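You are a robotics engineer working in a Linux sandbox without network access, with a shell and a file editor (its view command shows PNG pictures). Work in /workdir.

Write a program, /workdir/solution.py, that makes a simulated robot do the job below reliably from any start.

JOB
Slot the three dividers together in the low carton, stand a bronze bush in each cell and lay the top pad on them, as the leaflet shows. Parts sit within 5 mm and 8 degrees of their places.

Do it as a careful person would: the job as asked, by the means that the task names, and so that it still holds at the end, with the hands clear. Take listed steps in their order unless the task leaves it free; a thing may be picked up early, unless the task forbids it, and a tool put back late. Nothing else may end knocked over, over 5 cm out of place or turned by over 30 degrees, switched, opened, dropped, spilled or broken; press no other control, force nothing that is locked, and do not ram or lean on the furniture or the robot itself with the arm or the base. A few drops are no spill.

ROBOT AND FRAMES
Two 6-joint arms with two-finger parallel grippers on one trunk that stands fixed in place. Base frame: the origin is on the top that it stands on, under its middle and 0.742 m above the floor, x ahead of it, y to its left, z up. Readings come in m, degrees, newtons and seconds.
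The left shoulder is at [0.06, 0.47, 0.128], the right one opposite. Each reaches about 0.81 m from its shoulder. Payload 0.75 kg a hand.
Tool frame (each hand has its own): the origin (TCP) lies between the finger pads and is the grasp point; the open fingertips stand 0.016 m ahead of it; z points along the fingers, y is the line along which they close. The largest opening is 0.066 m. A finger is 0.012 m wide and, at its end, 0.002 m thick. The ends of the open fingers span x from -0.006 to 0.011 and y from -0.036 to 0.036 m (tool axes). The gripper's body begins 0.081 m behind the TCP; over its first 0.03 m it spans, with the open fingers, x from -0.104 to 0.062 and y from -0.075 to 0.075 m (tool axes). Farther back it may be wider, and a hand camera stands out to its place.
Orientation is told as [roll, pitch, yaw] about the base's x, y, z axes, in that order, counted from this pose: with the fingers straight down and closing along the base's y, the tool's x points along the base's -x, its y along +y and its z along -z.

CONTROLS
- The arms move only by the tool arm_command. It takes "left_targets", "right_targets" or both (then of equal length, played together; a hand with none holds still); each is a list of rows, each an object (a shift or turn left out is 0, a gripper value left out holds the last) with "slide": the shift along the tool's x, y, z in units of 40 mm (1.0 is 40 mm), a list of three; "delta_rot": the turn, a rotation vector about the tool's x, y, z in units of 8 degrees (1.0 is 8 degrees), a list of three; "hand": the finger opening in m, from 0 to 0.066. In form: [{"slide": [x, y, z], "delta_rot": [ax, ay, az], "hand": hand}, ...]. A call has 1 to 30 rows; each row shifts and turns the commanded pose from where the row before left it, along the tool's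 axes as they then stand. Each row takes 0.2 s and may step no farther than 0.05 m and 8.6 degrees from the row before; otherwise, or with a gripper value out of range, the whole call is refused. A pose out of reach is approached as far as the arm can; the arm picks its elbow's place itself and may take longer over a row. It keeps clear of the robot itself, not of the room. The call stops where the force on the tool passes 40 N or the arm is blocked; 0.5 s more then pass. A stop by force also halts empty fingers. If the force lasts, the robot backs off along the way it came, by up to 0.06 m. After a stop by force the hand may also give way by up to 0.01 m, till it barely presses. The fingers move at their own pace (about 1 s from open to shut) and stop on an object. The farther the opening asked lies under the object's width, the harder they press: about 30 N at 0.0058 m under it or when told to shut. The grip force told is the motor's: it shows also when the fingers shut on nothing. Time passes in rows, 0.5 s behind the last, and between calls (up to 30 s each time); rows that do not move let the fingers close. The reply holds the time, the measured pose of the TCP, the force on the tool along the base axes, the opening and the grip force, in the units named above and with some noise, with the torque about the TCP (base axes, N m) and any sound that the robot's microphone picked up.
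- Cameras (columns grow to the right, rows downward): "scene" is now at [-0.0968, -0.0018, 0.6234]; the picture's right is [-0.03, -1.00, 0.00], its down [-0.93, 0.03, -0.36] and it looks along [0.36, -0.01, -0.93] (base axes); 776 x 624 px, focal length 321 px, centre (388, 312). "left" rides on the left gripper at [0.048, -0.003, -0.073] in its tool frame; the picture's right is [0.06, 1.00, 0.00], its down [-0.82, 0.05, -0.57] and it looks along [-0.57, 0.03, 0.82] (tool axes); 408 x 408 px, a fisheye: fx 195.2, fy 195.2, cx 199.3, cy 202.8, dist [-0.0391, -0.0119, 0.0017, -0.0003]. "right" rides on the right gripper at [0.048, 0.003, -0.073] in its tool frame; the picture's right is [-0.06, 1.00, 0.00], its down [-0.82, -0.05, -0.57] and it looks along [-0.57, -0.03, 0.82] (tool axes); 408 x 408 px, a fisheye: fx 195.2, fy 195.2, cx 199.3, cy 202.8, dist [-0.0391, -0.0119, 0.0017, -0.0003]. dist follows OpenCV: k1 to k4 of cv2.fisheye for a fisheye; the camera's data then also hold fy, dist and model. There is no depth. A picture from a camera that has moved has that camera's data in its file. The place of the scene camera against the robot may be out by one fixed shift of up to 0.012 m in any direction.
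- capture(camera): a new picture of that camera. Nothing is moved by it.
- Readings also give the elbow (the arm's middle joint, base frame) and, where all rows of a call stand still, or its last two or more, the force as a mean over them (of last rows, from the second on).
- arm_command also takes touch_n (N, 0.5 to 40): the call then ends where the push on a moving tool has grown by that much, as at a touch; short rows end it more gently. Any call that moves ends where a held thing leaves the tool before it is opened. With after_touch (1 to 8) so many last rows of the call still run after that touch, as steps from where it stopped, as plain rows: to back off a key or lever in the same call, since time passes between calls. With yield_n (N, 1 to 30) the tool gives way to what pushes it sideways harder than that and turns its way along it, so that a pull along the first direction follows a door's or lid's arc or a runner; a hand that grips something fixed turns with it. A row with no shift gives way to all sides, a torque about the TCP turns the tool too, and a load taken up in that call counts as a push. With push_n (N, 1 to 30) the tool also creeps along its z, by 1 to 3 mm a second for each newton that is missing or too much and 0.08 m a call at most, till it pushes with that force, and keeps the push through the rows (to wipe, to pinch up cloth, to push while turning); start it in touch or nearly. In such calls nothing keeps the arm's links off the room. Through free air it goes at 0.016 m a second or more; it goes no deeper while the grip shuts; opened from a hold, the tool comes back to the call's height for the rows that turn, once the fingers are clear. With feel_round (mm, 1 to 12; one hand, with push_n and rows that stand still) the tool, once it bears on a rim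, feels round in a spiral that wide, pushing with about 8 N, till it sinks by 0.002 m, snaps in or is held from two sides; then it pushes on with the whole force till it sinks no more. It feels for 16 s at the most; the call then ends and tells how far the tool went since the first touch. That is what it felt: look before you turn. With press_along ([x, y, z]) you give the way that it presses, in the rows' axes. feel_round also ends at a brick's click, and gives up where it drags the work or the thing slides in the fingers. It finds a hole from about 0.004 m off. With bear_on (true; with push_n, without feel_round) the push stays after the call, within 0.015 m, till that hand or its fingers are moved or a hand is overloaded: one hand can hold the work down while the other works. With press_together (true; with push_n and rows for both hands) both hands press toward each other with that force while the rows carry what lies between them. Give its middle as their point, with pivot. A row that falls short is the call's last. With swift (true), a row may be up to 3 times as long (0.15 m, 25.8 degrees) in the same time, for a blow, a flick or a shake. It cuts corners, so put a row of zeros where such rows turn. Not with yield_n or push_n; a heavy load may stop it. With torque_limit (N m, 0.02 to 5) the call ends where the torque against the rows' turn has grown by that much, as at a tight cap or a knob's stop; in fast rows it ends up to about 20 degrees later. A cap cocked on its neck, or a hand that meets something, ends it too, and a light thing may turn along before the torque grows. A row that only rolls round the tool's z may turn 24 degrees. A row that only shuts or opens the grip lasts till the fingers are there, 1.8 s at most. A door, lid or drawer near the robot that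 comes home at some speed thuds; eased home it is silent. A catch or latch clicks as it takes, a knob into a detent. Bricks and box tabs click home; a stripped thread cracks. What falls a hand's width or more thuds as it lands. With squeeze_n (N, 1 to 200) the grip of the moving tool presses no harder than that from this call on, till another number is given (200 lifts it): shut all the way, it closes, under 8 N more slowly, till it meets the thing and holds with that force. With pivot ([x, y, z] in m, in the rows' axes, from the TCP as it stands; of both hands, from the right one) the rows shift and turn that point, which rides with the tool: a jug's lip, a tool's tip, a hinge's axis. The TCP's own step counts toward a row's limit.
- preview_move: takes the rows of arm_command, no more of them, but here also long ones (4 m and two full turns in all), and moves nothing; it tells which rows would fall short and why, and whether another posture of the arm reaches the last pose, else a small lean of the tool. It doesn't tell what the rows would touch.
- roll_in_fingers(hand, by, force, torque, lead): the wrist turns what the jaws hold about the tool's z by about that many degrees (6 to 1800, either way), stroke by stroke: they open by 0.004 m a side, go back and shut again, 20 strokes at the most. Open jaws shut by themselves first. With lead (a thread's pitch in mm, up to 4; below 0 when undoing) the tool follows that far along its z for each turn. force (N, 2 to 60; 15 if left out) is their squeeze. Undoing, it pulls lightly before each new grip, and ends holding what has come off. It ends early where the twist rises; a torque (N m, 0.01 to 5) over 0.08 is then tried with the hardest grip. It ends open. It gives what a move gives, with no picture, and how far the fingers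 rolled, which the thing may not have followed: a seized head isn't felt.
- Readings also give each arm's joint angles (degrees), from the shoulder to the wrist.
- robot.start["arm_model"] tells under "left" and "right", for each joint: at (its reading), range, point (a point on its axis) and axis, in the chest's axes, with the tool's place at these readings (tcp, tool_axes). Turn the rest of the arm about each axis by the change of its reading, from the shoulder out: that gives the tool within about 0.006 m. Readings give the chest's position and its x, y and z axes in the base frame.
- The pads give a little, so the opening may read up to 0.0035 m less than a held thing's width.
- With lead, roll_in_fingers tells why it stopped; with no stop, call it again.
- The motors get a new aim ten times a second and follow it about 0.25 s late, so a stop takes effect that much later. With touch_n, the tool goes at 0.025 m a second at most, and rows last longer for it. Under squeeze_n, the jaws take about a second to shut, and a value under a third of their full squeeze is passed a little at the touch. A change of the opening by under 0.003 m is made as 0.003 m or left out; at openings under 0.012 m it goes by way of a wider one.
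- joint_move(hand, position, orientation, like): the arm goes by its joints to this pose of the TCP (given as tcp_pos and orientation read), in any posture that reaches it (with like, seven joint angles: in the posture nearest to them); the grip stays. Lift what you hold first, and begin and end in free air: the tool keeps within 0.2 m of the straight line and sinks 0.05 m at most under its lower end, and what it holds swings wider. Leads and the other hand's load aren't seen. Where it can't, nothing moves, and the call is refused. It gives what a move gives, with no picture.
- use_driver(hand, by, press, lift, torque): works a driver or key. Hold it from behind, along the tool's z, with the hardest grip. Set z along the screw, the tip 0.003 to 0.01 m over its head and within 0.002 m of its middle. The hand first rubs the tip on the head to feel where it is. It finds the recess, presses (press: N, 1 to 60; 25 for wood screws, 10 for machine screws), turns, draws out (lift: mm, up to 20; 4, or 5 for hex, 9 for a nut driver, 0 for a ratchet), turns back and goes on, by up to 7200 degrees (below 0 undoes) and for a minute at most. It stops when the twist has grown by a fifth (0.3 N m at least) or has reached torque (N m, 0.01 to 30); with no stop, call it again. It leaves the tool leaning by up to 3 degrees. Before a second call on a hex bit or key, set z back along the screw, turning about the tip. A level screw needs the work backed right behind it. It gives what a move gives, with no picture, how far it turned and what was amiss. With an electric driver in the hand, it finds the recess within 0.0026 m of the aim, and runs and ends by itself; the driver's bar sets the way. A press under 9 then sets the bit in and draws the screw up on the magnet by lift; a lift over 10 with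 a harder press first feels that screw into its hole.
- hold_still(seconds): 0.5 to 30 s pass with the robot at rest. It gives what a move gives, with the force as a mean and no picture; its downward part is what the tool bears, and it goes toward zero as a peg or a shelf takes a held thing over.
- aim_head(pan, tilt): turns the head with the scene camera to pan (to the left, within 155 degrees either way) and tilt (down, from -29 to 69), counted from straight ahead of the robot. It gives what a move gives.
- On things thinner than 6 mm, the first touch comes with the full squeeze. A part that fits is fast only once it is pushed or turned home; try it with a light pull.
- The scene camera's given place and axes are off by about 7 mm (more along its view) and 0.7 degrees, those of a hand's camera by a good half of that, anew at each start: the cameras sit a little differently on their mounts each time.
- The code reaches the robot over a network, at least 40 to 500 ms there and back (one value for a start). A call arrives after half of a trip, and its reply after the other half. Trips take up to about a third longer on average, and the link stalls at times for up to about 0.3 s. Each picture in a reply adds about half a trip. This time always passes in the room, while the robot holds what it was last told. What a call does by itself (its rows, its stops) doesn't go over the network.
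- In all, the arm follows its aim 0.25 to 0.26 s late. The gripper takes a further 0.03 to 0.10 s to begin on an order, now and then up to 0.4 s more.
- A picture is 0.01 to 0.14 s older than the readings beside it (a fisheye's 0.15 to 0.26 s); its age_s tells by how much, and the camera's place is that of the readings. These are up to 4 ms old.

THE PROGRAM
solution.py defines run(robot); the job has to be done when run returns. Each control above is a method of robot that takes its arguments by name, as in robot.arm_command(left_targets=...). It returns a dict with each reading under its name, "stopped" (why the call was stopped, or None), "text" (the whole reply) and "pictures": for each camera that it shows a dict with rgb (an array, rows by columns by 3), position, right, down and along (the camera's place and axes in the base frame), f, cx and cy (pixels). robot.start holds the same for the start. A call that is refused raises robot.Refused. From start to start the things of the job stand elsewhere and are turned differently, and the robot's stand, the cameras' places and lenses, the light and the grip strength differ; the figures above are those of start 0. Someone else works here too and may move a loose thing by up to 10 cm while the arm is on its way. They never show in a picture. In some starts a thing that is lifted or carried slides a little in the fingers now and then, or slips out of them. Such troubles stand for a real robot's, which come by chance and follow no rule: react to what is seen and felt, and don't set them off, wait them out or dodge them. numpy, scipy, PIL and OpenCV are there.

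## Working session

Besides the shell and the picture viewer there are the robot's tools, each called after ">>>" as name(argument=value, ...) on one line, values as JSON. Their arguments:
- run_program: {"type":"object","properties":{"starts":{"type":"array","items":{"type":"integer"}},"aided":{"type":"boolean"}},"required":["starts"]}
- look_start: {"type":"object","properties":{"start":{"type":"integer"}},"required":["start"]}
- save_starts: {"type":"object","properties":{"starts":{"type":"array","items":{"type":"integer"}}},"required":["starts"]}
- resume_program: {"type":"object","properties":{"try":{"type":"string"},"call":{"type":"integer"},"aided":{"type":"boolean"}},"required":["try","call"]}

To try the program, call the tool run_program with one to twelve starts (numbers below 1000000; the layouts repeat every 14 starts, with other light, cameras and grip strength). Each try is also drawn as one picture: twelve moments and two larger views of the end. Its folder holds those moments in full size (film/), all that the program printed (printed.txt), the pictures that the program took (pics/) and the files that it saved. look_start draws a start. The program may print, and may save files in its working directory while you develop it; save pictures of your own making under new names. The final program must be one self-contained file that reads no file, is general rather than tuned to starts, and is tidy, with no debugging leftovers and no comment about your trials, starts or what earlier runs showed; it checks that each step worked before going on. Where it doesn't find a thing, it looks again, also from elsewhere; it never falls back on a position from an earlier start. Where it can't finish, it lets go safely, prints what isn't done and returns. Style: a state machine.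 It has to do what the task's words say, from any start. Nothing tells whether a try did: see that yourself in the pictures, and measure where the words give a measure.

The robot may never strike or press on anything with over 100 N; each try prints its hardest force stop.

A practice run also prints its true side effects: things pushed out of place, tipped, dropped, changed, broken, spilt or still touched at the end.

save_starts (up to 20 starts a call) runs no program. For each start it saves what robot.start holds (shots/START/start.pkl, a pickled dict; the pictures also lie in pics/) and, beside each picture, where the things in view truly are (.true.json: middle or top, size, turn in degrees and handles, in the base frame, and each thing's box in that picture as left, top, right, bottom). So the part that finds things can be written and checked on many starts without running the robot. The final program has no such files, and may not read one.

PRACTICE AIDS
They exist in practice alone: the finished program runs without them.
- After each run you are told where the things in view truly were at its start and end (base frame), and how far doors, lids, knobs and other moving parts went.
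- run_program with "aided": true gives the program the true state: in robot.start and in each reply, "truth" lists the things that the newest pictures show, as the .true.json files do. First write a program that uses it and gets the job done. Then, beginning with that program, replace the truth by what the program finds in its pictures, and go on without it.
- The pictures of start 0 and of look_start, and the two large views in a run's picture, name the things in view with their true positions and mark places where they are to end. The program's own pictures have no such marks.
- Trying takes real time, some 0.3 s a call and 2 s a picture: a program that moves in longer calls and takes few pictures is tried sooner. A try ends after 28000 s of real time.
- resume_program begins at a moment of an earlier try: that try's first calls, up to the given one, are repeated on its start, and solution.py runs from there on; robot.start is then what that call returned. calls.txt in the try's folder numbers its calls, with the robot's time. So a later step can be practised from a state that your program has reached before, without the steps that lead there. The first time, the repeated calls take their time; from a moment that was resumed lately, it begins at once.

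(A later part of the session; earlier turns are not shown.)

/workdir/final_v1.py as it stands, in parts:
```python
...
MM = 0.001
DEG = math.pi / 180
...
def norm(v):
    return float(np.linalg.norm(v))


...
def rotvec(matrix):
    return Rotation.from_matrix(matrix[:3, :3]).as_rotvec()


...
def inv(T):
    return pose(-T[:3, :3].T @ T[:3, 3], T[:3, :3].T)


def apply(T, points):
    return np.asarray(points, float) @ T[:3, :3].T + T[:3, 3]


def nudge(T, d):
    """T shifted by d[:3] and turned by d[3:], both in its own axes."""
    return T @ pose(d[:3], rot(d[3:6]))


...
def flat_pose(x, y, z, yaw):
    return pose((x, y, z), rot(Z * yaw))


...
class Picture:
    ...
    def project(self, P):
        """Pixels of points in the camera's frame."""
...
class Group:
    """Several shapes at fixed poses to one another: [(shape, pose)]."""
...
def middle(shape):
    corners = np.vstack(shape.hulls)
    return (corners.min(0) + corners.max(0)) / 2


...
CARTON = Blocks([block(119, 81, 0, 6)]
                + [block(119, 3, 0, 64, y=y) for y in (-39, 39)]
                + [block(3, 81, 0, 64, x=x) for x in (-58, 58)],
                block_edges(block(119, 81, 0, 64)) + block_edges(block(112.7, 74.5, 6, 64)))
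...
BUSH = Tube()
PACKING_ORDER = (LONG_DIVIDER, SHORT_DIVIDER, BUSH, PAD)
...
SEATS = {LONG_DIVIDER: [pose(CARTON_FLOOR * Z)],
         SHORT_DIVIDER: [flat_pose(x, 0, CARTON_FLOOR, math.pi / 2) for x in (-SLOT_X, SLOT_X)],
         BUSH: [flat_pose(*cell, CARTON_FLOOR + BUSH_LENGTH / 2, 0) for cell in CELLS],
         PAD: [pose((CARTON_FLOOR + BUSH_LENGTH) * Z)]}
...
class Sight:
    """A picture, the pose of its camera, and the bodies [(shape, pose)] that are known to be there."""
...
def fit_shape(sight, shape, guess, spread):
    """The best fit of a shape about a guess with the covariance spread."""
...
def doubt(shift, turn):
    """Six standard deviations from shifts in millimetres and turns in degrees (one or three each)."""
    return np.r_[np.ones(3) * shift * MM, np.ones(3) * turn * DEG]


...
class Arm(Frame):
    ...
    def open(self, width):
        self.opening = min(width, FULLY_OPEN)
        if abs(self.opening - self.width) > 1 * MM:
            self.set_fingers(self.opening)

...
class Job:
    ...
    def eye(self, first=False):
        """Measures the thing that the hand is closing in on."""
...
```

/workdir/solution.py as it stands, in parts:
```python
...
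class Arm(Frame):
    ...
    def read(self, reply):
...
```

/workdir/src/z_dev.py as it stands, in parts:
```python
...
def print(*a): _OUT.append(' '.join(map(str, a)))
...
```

>>> run_program(starts=[3001,3002,3003,3004,3005,3006,3007,3008,3009,3010,3011,3012])

```text
start 3001: the program ran to its end; ended at 1277 s after 867 calls; force stops 0; side effects: none; picture: runs/026_start3001/film.png
truly, at the start (base frame, m): long divider middle [0.097, -0.238, 0.031], turned 117.0 degrees; short divider middle [0.061, -0.256, 0.031], turned 117.0 degrees; short divider middle [0.025, -0.274, 0.031], turned 117.0 degrees; bronze bush middle [0.253, 0.135, 0.01], turned -84.0 degrees; bronze bush middle [0.203, 0.339, 0.01], turned 62.0 degrees; bronze bush middle [-0.019, 0.298, 0.01], turned 159.0 degrees; bronze bush middle [0.13, 0.259, 0.01], turned -61.0 degrees; bronze bush middle [0.257, -0.072, 0.01], turned -91.0 degrees; bronze bush middle [0.216, 0.05, 0.01], turned 41.0 degrees; top pad middle [0.103, 0.13, 0.008], turned -160.0 degrees; low carton middle [0.124, -0.011, 0.027], turned 86.0 degrees; divider holder middle [0.061, -0.256, 0.007], turned 117.0 degrees
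truly, at the end (base frame, m): top pad middle [0.123, -0.011, 0.063], turned 86.0 degrees; divider holder middle [0.063, -0.256, 0.007], turned 116.0 degrees
Done: the dividers, the bushes and the top pad are in the carton.

start 3002: the program ran to its end; ended at 1374 s after 837 calls; force stops 0; side effects: none; picture: runs/026_start3002/film.png
truly, at the start (base frame, m): long divider middle [0.212, -0.182, 0.031], turned 104.0 degrees; short divider middle [0.173, -0.192, 0.031], turned 104.0 degrees; short divider middle [0.135, -0.201, 0.031], turned 104.0 degrees; bronze bush middle [0.279, 0.078, 0.01], turned 23.0 degrees; bronze bush middle [0.191, 0.279, 0.01], turned -178.0 degrees; bronze bush middle [0.205, 0.386, 0.01], turned -43.0 degrees; bronze bush middle [0.234, 0.19, 0.01], turned 146.0 degrees; bronze bush middle [0.071, 0.086, 0.01], turned 170.0 degrees; bronze bush middle [0.261, -0.008, 0.01], turned 101.0 degrees; top pad middle [0.004, 0.14, 0.008], turned 106.0 degrees; divider holder middle [0.173, -0.192, 0.007], turned 104.0 degrees; low carton middle [0.128, -0.017, 0.027], turned 91.0 degrees
truly, at the end (base frame, m): top pad middle [0.13, -0.016, 0.063], turned -89.0 degrees; divider holder middle [0.173, -0.192, 0.007], turned 104.0 degrees
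Done: the dividers, the bushes and the top pad are in the carton.

start 3003: the program ran to its end; ended at 1423 s after 863 calls; force stops 0; side effects: none; picture: runs/026_start3003/film.png
truly, at the start (base frame, m): long divider middle [0.15, -0.305, 0.029], turned 78.0 degrees; short divider middle [0.111, -0.297, 0.029], turned 78.0 degrees; short divider middle [0.072, -0.289, 0.029], turned 78.0 degrees; bronze bush middle [0.207, 0.279, 0.008], turned -19.0 degrees; bronze bush middle [0.069, 0.177, 0.008], turned -52.0 degrees; bronze bush middle [0.186, 0.148, 0.008], turned -36.0 degrees; bronze bush middle [0.104, 0.096, 0.008], turned -46.0 degrees; bronze bush middle [0.161, -0.136, 0.008], turned 170.0 degrees; bronze bush middle [0.199, 0.376, 0.008], turned -124.0 degrees; top pad middle [0.05, 0.273, 0.006], turned -21.0 degrees; low carton middle [0.105, -0.032, 0.025], turned 95.0 degrees; divider holder middle [0.111, -0.297, 0.005], turned 78.0 degrees
truly, at the end (base frame, m): top pad middle [0.105, -0.031, 0.062], turned 95.0 degrees; divider holder middle [0.111, -0.297, 0.005], turned 78.0 degrees
Setback: the bush is no longer where it was.
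Setback: the bush is no longer where it was.
Setback: the top pad is no longer where it was.
Done: the dividers, the bushes and the top pad are in the carton.

start 3004: the program ran to its end; ended at 1369 s after 834 calls; force stops 0; side effects: none; picture: runs/026_start3004/film.png
truly, at the start (base frame, m): long divider middle [0.211, -0.321, 0.03], turned 55.0 degrees; short divider middle [0.178, -0.298, 0.03], turned 55.0 degrees; short divider middle [0.146, -0.275, 0.03], turned 55.0 degrees; bronze bush middle [-0.094, 0.332, 0.009], turned -131.0 degrees; bronze bush middle [0.229, 0.368, 0.009], turned 167.0 degrees; bronze bush middle [0.124, 0.303, 0.009], turned -103.0 degrees; bronze bush middle [0.187, 0.186, 0.009], turned 164.0 degrees; bronze bush middle [0.105, 0.198, 0.009], turned -144.0 degrees; bronze bush middle [0.161, 0.101, 0.009], turned 176.0 degrees; top pad middle [-0.1, 0.243, 0.007], turned -8.0 degrees; low carton middle [0.126, -0.016, 0.026], turned 91.0 degrees; divider holder middle [0.178, -0.298, 0.006], turned 55.0 degrees
truly, at the end (base frame, m): top pad middle [0.127, -0.015, 0.063], turned 91.0 degrees; divider holder middle [0.179, -0.298, 0.006], turned 55.0 degrees
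Done: the dividers, the bushes and the top pad are in the carton.

start 3005: the program ran to its end; ended at 1666 s after 933 calls; force stops 0; side effects: none; picture: runs/026_start3005/film.png
truly, at the start (base frame, m): long divider middle [0.103, -0.276, 0.035], turned 93.0 degrees; short divider middle [0.063, -0.278, 0.035], turned 93.0 degrees; short divider middle [0.024, -0.28, 0.035], turned 93.0 degrees; bronze bush middle [0.066, -0.123, 0.014], turned 143.0 degrees; bronze bush middle [0.148, -0.165, 0.014], turned -16.0 degrees; bronze bush middle [0.15, 0.351, 0.014], turned -168.0 degrees; bronze bush middle [0.231, 0.248, 0.014], turned 101.0 degrees; bronze bush middle [-0.099, 0.164, 0.014], turned -65.0 degrees; bronze bush middle [0.139, 0.242, 0.014], turned -160.0 degrees; top pad middle [0.085, 0.15, 0.012], turned -3.0 degrees; low carton middle [0.126, 0.009, 0.031], turned 90.0 degrees; divider holder middle [0.063, -0.278, 0.011], turned 93.0 degrees
truly, at the end (base frame, m): bronze bush middle [0.107, 0.049, 0.029], turned 100.0 degrees; top pad middle [0.127, 0.008, 0.067], turned 91.0 degrees; divider holder middle [0.064, -0.278, 0.011], turned 93.0 degrees
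Setback: the bush is no longer where it was.
Done: the dividers, the bushes and the top pad are in the carton.

start 3006: the program ran to its end; ended at 1525 s after 883 calls; force stops 0; side effects: none; picture: runs/026_start3006/film.png
truly, at the start (base frame, m): long divider middle [0.19, 0.283, 0.03], turned -109.0 degrees; short divider middle [0.228, 0.27, 0.03], turned -109.0 degrees; short divider middle [0.266, 0.258, 0.03], turned -109.0 degrees; bronze bush middle [0.122, -0.087, 0.009], turned 61.0 degrees; bronze bush middle [0.266, -0.002, 0.009], turned 3.0 degrees; bronze bush middle [-0.034, -0.108, 0.009], turned 82.0 degrees; bronze bush middle [0.011, -0.194, 0.009], turned -179.0 degrees; bronze bush middle [0.056, -0.328, 0.009], turned 101.0 degrees; bronze bush middle [0.204, -0.219, 0.009], turned 173.0 degrees; top pad middle [0.11, -0.23, 0.007], turned -80.0 degrees; divider holder middle [0.228, 0.27, 0.006], turned -109.0 degrees; leaflet middle [0.482, 0.145, 0.127], turned -86.0 degrees; low carton middle [0.142, 0.052, 0.026], turned -91.0 degrees
truly, at the end (base frame, m): top pad middle [0.142, 0.05, 0.063], turned -91.0 degrees; divider holder middle [0.227, 0.271, 0.006], turned -108.0 degrees; leaflet middle [0.482, 0.145, 0.127], turned -86.0 degrees
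Done: the dividers, the bushes and the top pad are in the carton.

start 3007: the program ran to its end; ended at 1460 s after 849 calls; force stops 0; side effects: none; picture: runs/026_start3007/film.png
truly, at the start (base frame, m): long divider middle [0.158, -0.259, 0.035], turned 80.0 degrees; short divider middle [0.119, -0.251, 0.035], turned 80.0 degrees; short divider middle [0.08, -0.244, 0.035], turned 80.0 degrees; bronze bush middle [0.315, 0.215, 0.014], turned -115.0 degrees; bronze bush middle [0.127, 0.242, 0.014], turned 74.0 degrees; bronze bush middle [0.21, 0.342, 0.014], turned -57.0 degrees; bronze bush middle [0.243, -0.063, 0.014], turned 18.0 degrees; bronze bush middle [0.187, 0.038, 0.014], turned 159.0 degrees; bronze bush middle [0.25, 0.103, 0.014], turned -130.0 degrees; top pad middle [-0.017, 0.13, 0.012], turned 42.0 degrees; low carton middle [0.103, -0.091, 0.031], turned 83.0 degrees; divider holder middle [0.119, -0.251, 0.011], turned 80.0 degrees
truly, at the end (base frame, m): long divider middle [0.103, -0.091, 0.029], turned 83.0 degrees; bronze bush middle [0.127, -0.055, 0.03], turned -75.0 degrees; bronze bush middle [0.088, -0.051, 0.03], turned 75.0 degrees; top pad middle [0.102, -0.093, 0.068], turned 83.0 degrees; divider holder middle [0.12, -0.252, 0.011], turned 79.0 degrees; low carton middle [0.103, -0.091, 0.031], turned 83.0 degrees
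Done: the dividers, the bushes and the top pad are in the carton.

start 3008: the program ran to its end; ended at 1304 s after 870 calls; force stops 0; side effects: none; picture: runs/026_start3008/film.png
truly, at the start (base frame, m): long divider middle [0.159, -0.26, 0.034], turned 111.0 degrees; short divider middle [0.122, -0.275, 0.034], turned 111.0 degrees; short divider middle [0.085, -0.289, 0.034], turned 111.0 degrees; bronze bush middle [0.209, -0.128, 0.013], turned 96.0 degrees; bronze bush middle [0.138, 0.363, 0.013], turned 153.0 degrees; bronze bush middle [0.186, 0.129, 0.013], turned -82.0 degrees; bronze bush middle [0.231, -0.059, 0.013], turned 28.0 degrees; bronze bush middle [0.24, 0.046, 0.013], turned 81.0 degrees; bronze bush middle [0.253, 0.126, 0.013], turned -4.0 degrees; top pad middle [0.018, 0.167, 0.011], turned -133.0 degrees; divider holder middle [0.122, -0.275, 0.01], turned 111.0 degrees; low carton middle [0.116, -0.047, 0.03], turned 92.0 degrees
truly, at the end (base frame, m): top pad middle [0.115, -0.046, 0.066], turned -88.0 degrees; divider holder middle [0.121, -0.276, 0.01], turned 111.0 degrees
Done: the dividers, the bushes and the top pad are in the carton.

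start 3009: the program ran to its end; ended at 1339 s after 861 calls; force stops 0; side effects: none; picture: runs/026_start3009/film.png
truly, at the start (base frame, m): long divider middle [0.164, -0.182, 0.035], turned 113.0 degrees; short divider middle [0.127, -0.197, 0.035], turned 113.0 degrees; short divider middle [0.09, -0.213, 0.035], turned 113.0 degrees; bronze bush middle [0.134, 0.312, 0.014], turned -127.0 degrees; bronze bush middle [0.021, 0.301, 0.014], turned 158.0 degrees; bronze bush middle [0.226, 0.391, 0.014], turned 41.0 degrees; bronze bush middle [0.231, 0.101, 0.014], turned 12.0 degrees; bronze bush middle [0.254, 0.014, 0.014], turned 59.0 degrees; bronze bush middle [0.209, 0.29, 0.014], turned 50.0 degrees; top pad middle [0.058, 0.142, 0.012], turned 170.0 degrees; low carton middle [0.121, -0.028, 0.031], turned 84.0 degrees; divider holder middle [0.127, -0.197, 0.011], turned 113.0 degrees
truly, at the end (base frame, m): bronze bush middle [0.104, 0.015, 0.03], turned -75.0 degrees; top pad middle [0.121, -0.027, 0.068], turned 84.0 degrees; divider holder middle [0.128, -0.197, 0.011], turned 112.0 degrees
Done: the dividers, the bushes and the top pad are in the carton.

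start 3010: the program ran to its end; ended at 1615 s after 925 calls; force stops 0; side effects: none; picture: runs/026_start3010/film.png
truly, at the start (base frame, m): long divider middle [0.148, -0.224, 0.028], turned 124.0 degrees; short divider middle [0.115, -0.247, 0.028], turned 124.0 degrees; short divider middle [0.082, -0.269, 0.028], turned 124.0 degrees; bronze bush middle [0.238, -0.059, 0.007], turned -15.0 degrees; bronze bush middle [0.156, 0.248, 0.007], turned -73.0 degrees; bronze bush middle [0.152, 0.324, 0.007], turned -128.0 degrees; bronze bush middle [0.229, 0.189, 0.007], turned 153.0 degrees; bronze bush middle [0.251, 0.073, 0.007], turned -118.0 degrees; bronze bush middle [0.024, 0.336, 0.007], turned -105.0 degrees; top pad middle [0.025, 0.128, 0.005], turned -129.0 degrees; low carton middle [0.132, -0.037, 0.024], turned 92.0 degrees; divider holder middle [0.115, -0.247, 0.004], turned 124.0 degrees
truly, at the end (base frame, m): top pad middle [0.132, -0.036, 0.061], turned 92.0 degrees; divider holder middle [0.114, -0.247, 0.004], turned 124.0 degrees
Setback: the bush did not go home.
Done: the dividers, the bushes and the top pad are in the carton.

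start 3011: the program ran to its end; ended at 1278 s after 862 calls; force stops 0; side effects: none; picture: runs/026_start3011/film.png
truly, at the start (base frame, m): long divider middle [0.228, -0.104, 0.031], turned 100.0 degrees; short divider middle [0.188, -0.111, 0.031], turned 100.0 degrees; short divider middle [0.149, -0.117, 0.031], turned 100.0 degrees; bronze bush middle [0.301, -0.096, 0.01], turned 38.0 degrees; bronze bush middle [0.339, 0.18, 0.01], turned 105.0 degrees; bronze bush middle [0.011, 0.305, 0.01], turned -54.0 degrees; bronze bush middle [0.317, 0.024, 0.01], turned -33.0 degrees; bronze bush middle [0.254, 0.337, 0.01], turned -82.0 degrees; bronze bush middle [0.079, 0.199, 0.01], turned -160.0 degrees; top pad middle [0.218, 0.2, 0.008], turned 23.0 degrees; divider holder middle [0.188, -0.111, 0.007], turned 100.0 degrees; low carton middle [0.187, 0.061, 0.027], turned 92.0 degrees
truly, at the end (base frame, m): top pad middle [0.189, 0.062, 0.064], turned -87.0 degrees; divider holder middle [0.188, -0.111, 0.007], turned 99.0 degrees; low carton middle [0.188, 0.062, 0.027], turned 92.0 degrees
Done: the dividers, the bushes and the top pad are in the carton.

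start 3012: the program ran to its end; ended at 1605 s after 851 calls; force stops 0; side effects: none; picture: runs/026_start3012/film.png
truly, at the start (base frame, m): long divider middle [0.207, -0.189, 0.036], turned 88.0 degrees; short divider middle [0.167, -0.187, 0.036], turned 88.0 degrees; short divider middle [0.127, -0.186, 0.036], turned 88.0 degrees; bronze bush middle [0.219, 0.093, 0.015], turned -60.0 degrees; bronze bush middle [0.134, 0.276, 0.015], turned -60.0 degrees; bronze bush middle [0.294, 0.229, 0.015], turned 47.0 degrees; bronze bush middle [0.259, -0.083, 0.015], turned 49.0 degrees; bronze bush middle [0.146, 0.185, 0.015], turned -140.0 degrees; bronze bush middle [0.211, 0.267, 0.015], turned 99.0 degrees; top pad middle [-0.102, 0.31, 0.013], turned 126.0 degrees; divider holder middle [0.167, -0.187, 0.012], turned 88.0 degrees; low carton middle [0.115, 0.07, 0.032], turned 84.0 degrees
truly, at the end (base frame, m): top pad middle [0.117, 0.069, 0.069], turned -95.0 degrees; divider holder middle [0.168, -0.188, 0.012], turned 87.0 degrees
Done: the dividers, the bushes and the top pad are in the carton.
```

```bash
cd /workdir && cat runs/026_start3001/pics/014_left.json | head -c 600; echo; cat > t54.py <<'E'
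import glob,json,sys,numpy as np,cv2
from final_v1 import *
CART={3001:(.124,-.011,.027,86),3002:(.128,-.017,.027,91),3003:(.105,-.032,.025,95),3004:(.126,-.016,.026,91),3005:(.126,.009,.031,90),3006:(.142,.052,.026,-91),3007:(.103,-.091,.031,83),3008:(.116,-.047,.03,92),3009:(.121,-.028,.031,84),3010:(.132,-.037,.024,92),3011:(.187,.061,.027,92),3012:(.115,.07,.032,84)}
def load(f):
    j=json.load(open(f[:-3]+'json')); j['rgb']=cv2.imread(f)[...,::-1]; return Picture(j)
tiles=[]
for s,(x,y,z,yaw) in CART.items():
    P=sorted(glob.glob(f'runs/026_start{s}/pics/*.png'),key=lambda f:int(f.split('/')[-1].split('_')[0]))
    parts=[(sh,T) for sh in PACKING_ORDER[:3] for T in SEATS[sh]]; C0=flat_pose(x,y,z-.032,yaw*DEG)
    for f in [a for a,b in zip(P,P[1:]) if 'scene' in b and 'scene' not in a][::-1][1:]:
        p=load(f)
        if norm(p.told_pose[:2,3]-(x,y))>.11: continue
        sg=Sight(p,p.told_pose,[]); G=Group([(CARTON,np.eye(4))]+parts); rng=np.random.default_rng(0)
        fs=[fit_shape(sg,G,nudge(C0,rng.normal(size=6)*doubt((12,12,5),2)),np.diag(doubt(6,3)**2)) for _ in range(14)]
        C=max(fs,key=lambda f:(f.support-.3)*f.count).pose
        c=fit_shape(Sight(p,p.told_pose,[(sh,C@T) for sh,T in parts]),CARTON,C,np.diag(doubt(1,.7)**2)); C=c.pose
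        now=[C@T for _,T in parts]
        for _ in range(2):
            out=[]
            for k,(sh,T) in enumerate(parts):
                r=fit_shape(Sight(p,p.told_pose,[(CARTON,C)]+[(parts[i][0],now[i]) for i in range(9) if i!=k]),sh,now[k],np.diag(doubt((2.5,2.5,.5),(1,1,.1 if sh is BUSH else 5))**2))
                now[k]=r.pose; D=inv(C@T)@r.pose
                out.append((norm(apply(D,middle(sh))-middle(sh))/MM,norm(rotvec(D))/DEG,r.support))
        o=np.array(out); print(s,f.split('/')[-1],f'carton s{c.support:.2f} | dividers {o[:3,0].max():.1f} mm {o[:3,1].max():.1f} deg s{o[:3,2].min():.2f} | bushes {o[3:,0].max():.1f} mm {o[3:,1].max():.1f} deg s{o[3:,2].min():.2f}')
        g=np.dstack([*np.meshgrid(np.linspace(-.066,.066,396),np.linspace(.047,-.047,282)),np.full((282,396),.056)])
        uv=p.project(apply(inv(p.told_pose)@C,g)).astype(np.float32); t=cv2.remap(cv2.imread(f),uv,None,cv2.INTER_CUBIC)
        cv2.putText(t,str(s),(4,16),0,.55,(255,255,255),2); tiles.append(t); break
cv2.imwrite('v/final_cells.png',np.vstack([np.hstack(tiles[i:i+3]) for i in range(0,12,3)]))
E
python3 t54.py; grep -l -i -E 'thud|left the tool' runs/026*/*.txt
```

```text
3001 866_left.png carton s0.74 | dividers 0.6 mm 0.7 deg s0.94 | bushes 1.7 mm 1.2 deg s0.65
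3002 833_left.png carton s0.70 | dividers 0.4 mm 0.7 deg s0.80 | bushes 1.7 mm 1.4 deg s0.57
3003 848_right.png carton s0.70 | dividers 1.8 mm 2.0 deg s0.74 | bushes 2.1 mm 1.0 deg s0.72
3004 829_left.png carton s0.79 | dividers 0.7 mm 0.6 deg s0.91 | bushes 1.3 mm 1.2 deg s0.60
3005 934_right.png carton s0.69 | dividers 0.4 mm 0.6 deg s0.80 | bushes 2.6 mm 1.2 deg s0.48
3006 882_left.png carton s0.77 | dividers 1.4 mm 2.1 deg s0.86 | bushes 1.8 mm 1.0 deg s0.67
3007 848_right.png carton s0.71 | dividers 0.9 mm 0.4 deg s0.73 | bushes 1.4 mm 1.4 deg s0.65
3008 866_left.png carton s0.76 | dividers 1.1 mm 1.1 deg s0.93 | bushes 2.4 mm 1.3 deg s0.81
3009 862_left.png carton s0.72 | dividers 0.9 mm 2.0 deg s0.93 | bushes 2.9 mm 1.3 deg s0.65
3010 922_left.png carton s0.78 | dividers 1.2 mm 0.8 deg s0.85 | bushes 2.7 mm 1.3 deg s0.64
3011 862_left.png carton s0.72 | dividers 0.7 mm 0.9 deg s0.84 | bushes 2.1 mm 1.3 deg s0.68
3012 856_left.png carton s0.73 | dividers 1.4 mm 0.6 deg s0.93 | bushes 2.0 mm 1.1 deg s0.65cat: runs/026_start3001/pics/014_left.json: No such file or directory
```

View /workdir/v/final_cells.png

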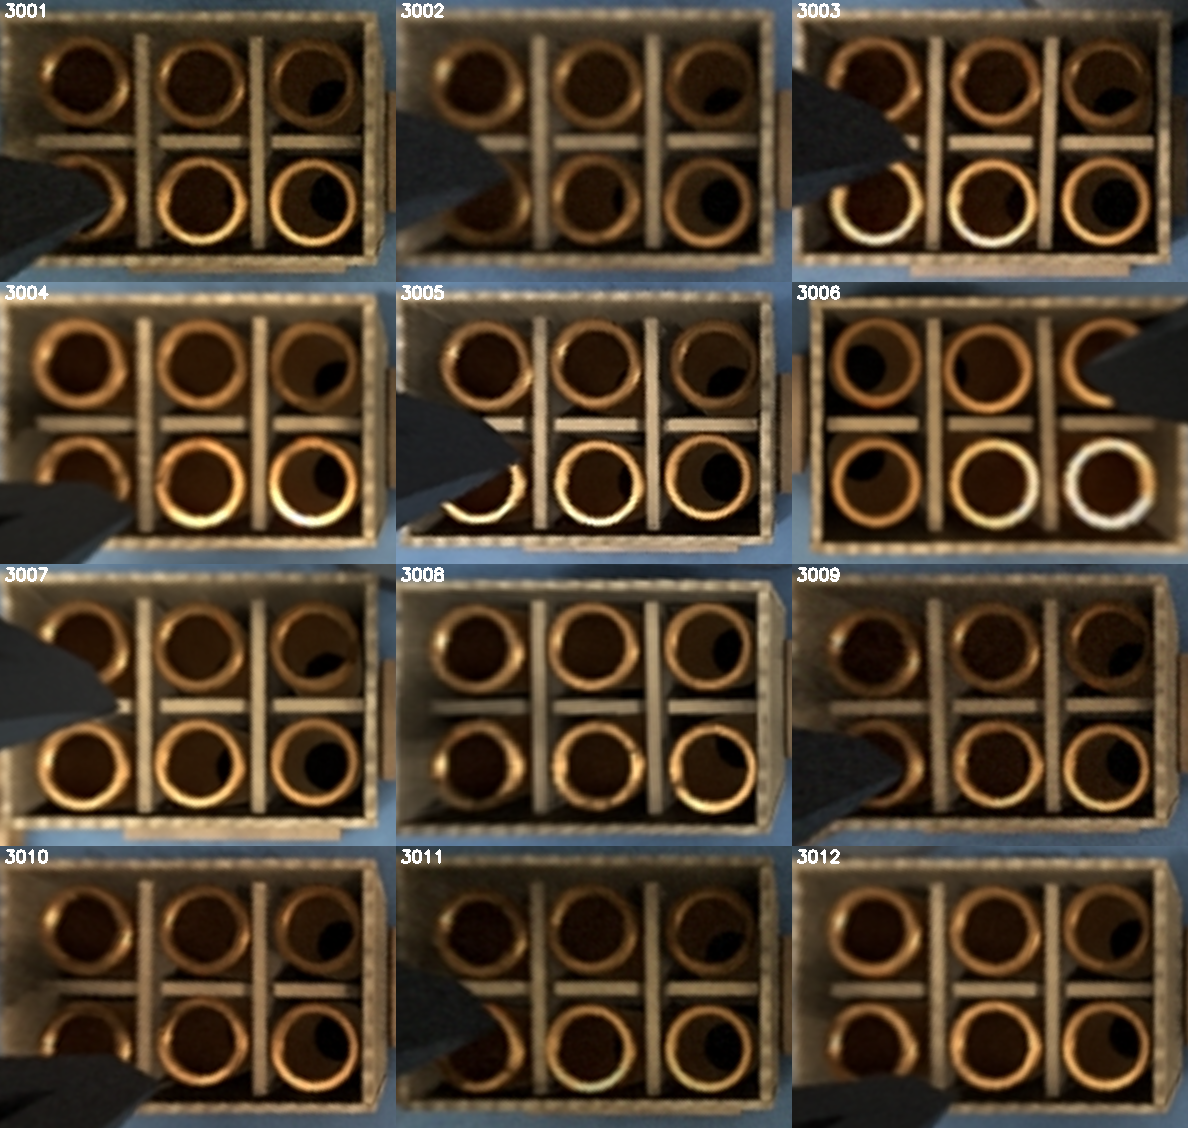

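```bash
cd /workdir && cat > t55.py <<'E'
import glob,cv2,numpy as np
for s in (3003,3005):
    P=sorted(glob.glob(f'runs/026_start{s}/pics/*scene.png'),key=lambda f:int(f.split('/')[-1].split('_')[0]))[3:]
    T=[]
    for f in P:
        t=cv2.imread(f)[225:445,160:480].copy(); cv2.putText(t,f"{s} {f.split('/')[-1][:3]}",(3,14),0,.45,(255,255,255),1); T.append(t)
    T+=[T[0]*0]*(-len(T)%5)
    cv2.imwrite(f'v/s{s}.png',np.vstack([np.hstack(T[i:i+5]) for i in range(0,len(T),5)]))
E
python3 t55.py; cmp solution.py final_v1.py && echo same
```

```text
same
```

View /workdir/v/s3003.png

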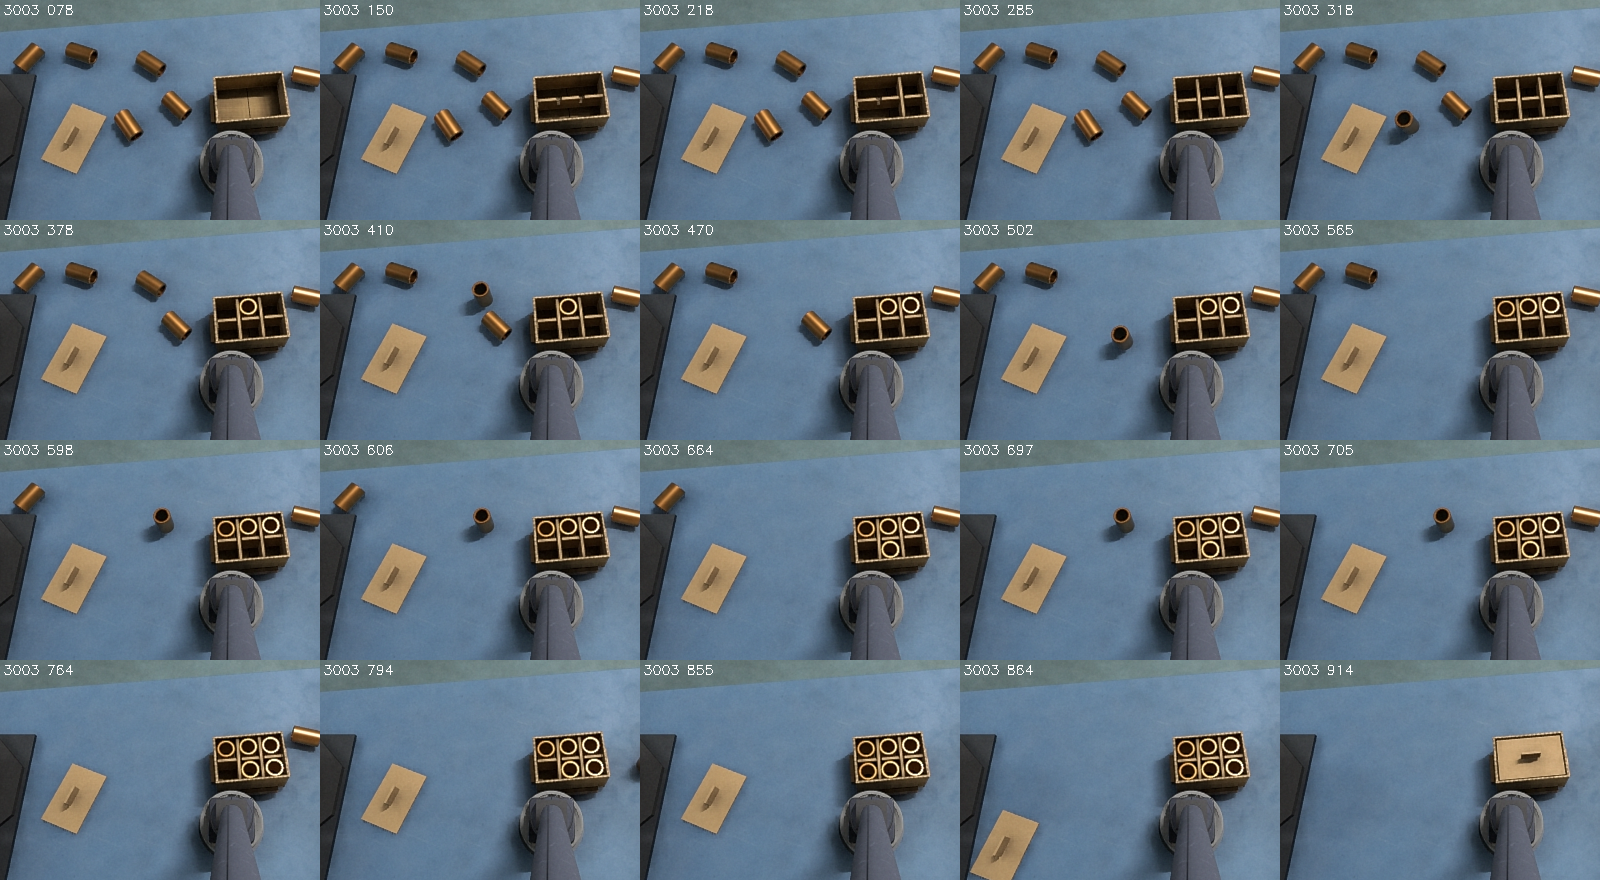

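View /workdir/v/s3005.png

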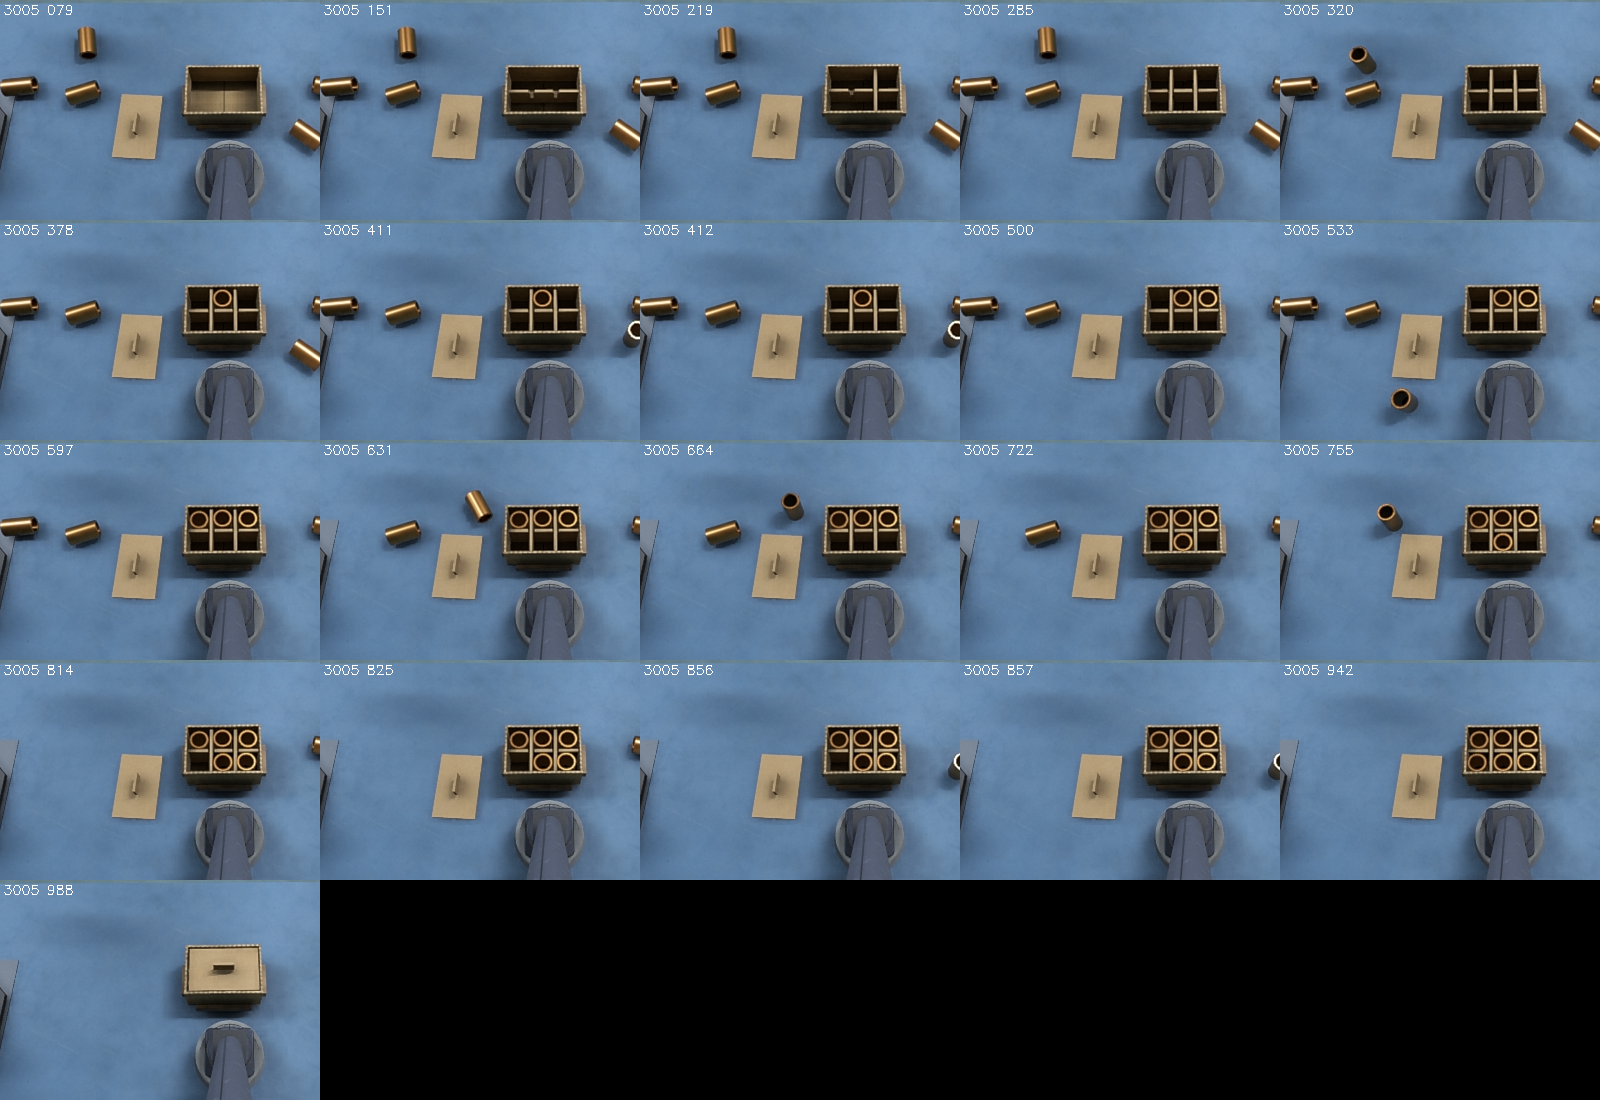

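```bash
cd /workdir && for d in runs/026*; do echo -n "${d##*start}: "; ls $d/pics | grep 'scene.png' | cut -d_ -f1 | sort -n | awk 'NR>4{printf "%d ", $1-p} {p=$1}'; echo; done; head -c 400 runs/026_start3010/calls.txt; python3 - <<'E'
import cv2,numpy as np
a,b=[cv2.GaussianBlur(cv2.imread(f'/workdir/runs/026_start3005/pics/{n}_scene.png'),(0,0),1)[270:380,460:560].astype(int) for n in (814,825)]
print('\n3005 changed px',(np.abs(a-b).max(-1)>30).sum())
E
```

```text
3001: 71 70 66 32 60 32 62 32 61 33 60 33 57 35 33 56 46 
3002: 70 69 65 33 61 34 59 32 62 33 60 33 60 31 57 51 
3003: 72 68 67 33 60 32 60 32 63 33 8 58 33 8 59 30 61 9 50 
3004: 70 67 67 35 60 32 58 32 60 33 60 33 58 31 59 52 
3005: 72 68 66 35 58 33 1 88 33 64 34 33 58 33 59 11 31 1 85 46 
3006: 73 68 66 34 63 32 63 34 61 32 60 36 58 36 35 57 48 
3007: 72 68 67 34 61 35 57 32 58 33 33 58 30 58 30 59 48 
3008: 70 69 65 33 58 31 60 32 58 33 59 32 58 81 58 50 
3009: 70 67 70 33 59 28 35 62 32 60 33 60 31 58 33 58 46 
3010: 72 68 70 35 60 32 62 33 62 34 58 33 107 31 32 58 53 
3011: 73 69 70 33 59 32 58 31 59 32 57 35 33 59 32 60 48 
3012: 76 69 78 34 60 32 63 33 62 33 60 34 59 32 56 48 
1 1.3 s aim_head
2 1.6 s capture
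3 2.4 s preview_move
4 5.3 s arm_command
5 6.4 s joint_move
6 6.7 s preview_move
7 11.7 s arm_command
8 12.8 s joint_move
9 13.1 s preview_move
10 14.3 s arm_command
11 16.6 s arm_command
12 16.9 s capture
13 19.2 s arm_command
14 19.6 s capture
15 20.3 s preview_move
16 21.5 s arm_command
17 23.8 s arm_command
18 24.1 s capture
19 26.4 s arm_command
20 26.8 s capt
3005 changed px 0
```

```bash
cd /workdir && cat > t56.py <<'E'
import glob,json,cv2,numpy as np
T=[]
for d in sorted(glob.glob('runs/026*')):
    P=sorted(glob.glob(d+'/pics/*.png'),key=lambda f:int(f.split('/')[-1].split('_')[0])); n=lambda f:int(f.split('/')[-1].split('_')[0])
    S=[f for f in P if 'scene' in f][3:]; g=np.diff([n(f) for f in S])
    for i in range(len(g)-1):
        if (25<g[i]<40 and 25<g[i+1]<40) or g[i]==81:
            H=[f for f in P if n(S[i])<n(f)<n(S[i+1])]
            def tilt(f):
                j=json.load(open(f[:-3]+'json')); z=.82*np.array(j['along'])-.57*np.array(j['down']); x=-.57*np.array(j['along'])-.82*np.array(j['down'])
                return np.degrees(np.arctan2(x[2],-z[2]))
            print(d[-4:],g[i],'hand pitch at pick',round(tilt(H[2])),'at set-down',round(tilt(H[-1])),len(H))
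            t=np.hstack([cv2.resize(cv2.imread(H[-1]),(260,260)),cv2.imread(S[i+1])[205:465,140:600]]); cv2.putText(t,d[-4:],(3,14),0,.5,(255,255,255),1); T.append(t)
T+=[T[0]*0]*(len(T)%2); cv2.imwrite('v/lay.png',np.vstack([np.hstack(T[i:i+2]) for i in range(0,len(T),2)]))
E
python3 t56.py
```

```text
3001 35 hand pitch at pick -3 at set-down 1 5
3005 34 hand pitch at pick -32 at set-down -31 5
3006 36 hand pitch at pick 26 at set-down -1 5
3007 33 hand pitch at pick -38 at set-down -38 5
3008 81 hand pitch at pick -47 at set-down 17 5
3009 28 hand pitch at pick -1 at set-down -1 6
3010 31 hand pitch at pick 27 at set-down 1 5
3011 35 hand pitch at pick -30 at set-down -31 5
```

```bash
cd /workdir && cmp solution.py final_v1.py && echo same && wc -l solution.py && python3 -c "import ast;ast.parse(open('solution.py').read());print('parses')" && grep -nE "open\(|truth|pickle|imwrite|np\.save|np\.load" solution.py | head; ls v/lay.png
```

```text
same
2436 solution.py
parses
1340:    def open(self, width):
1350:        self.open(self.opening)
1509:                arm.open(FULLY_OPEN)
1535:                    arm.open(width)
2059:            self.arm.open(max(opening, self.hold.opening))
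2075:        arm.open(hold.opening)
2137:        taker.open(FULLY_OPEN)
2203:        arm.open(self.holds[arm].width + SLACK)
2206:            arm.open(20 * MM)
2208:        arm.open(FULLY_OPEN)
v/lay.png
```

View /workdir/v/lay.png

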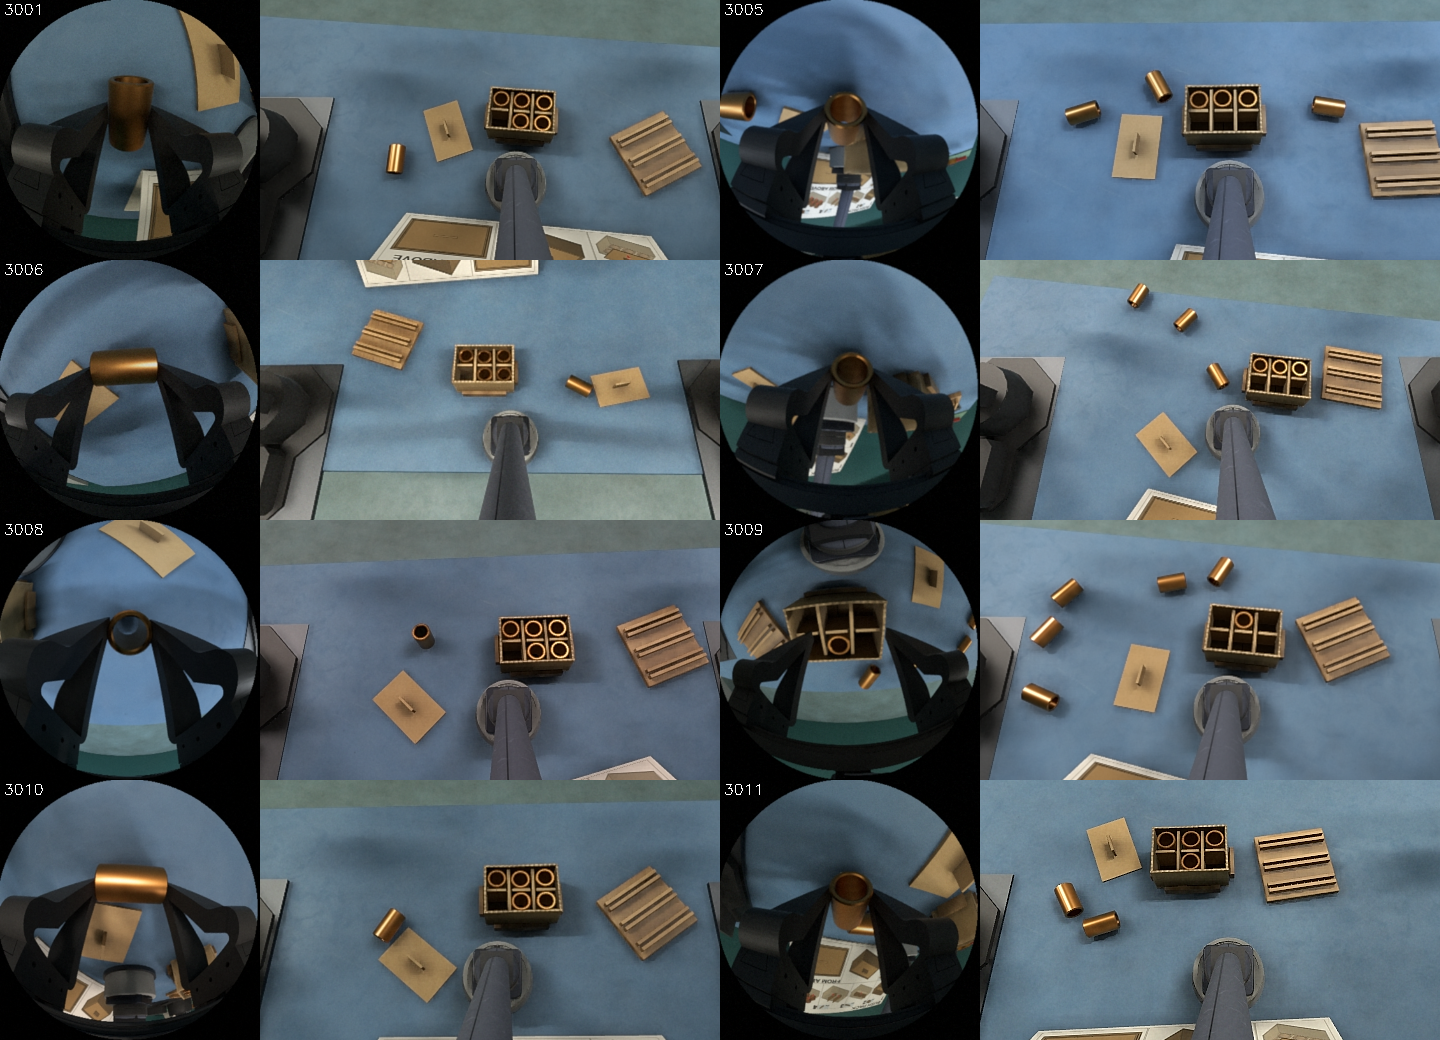

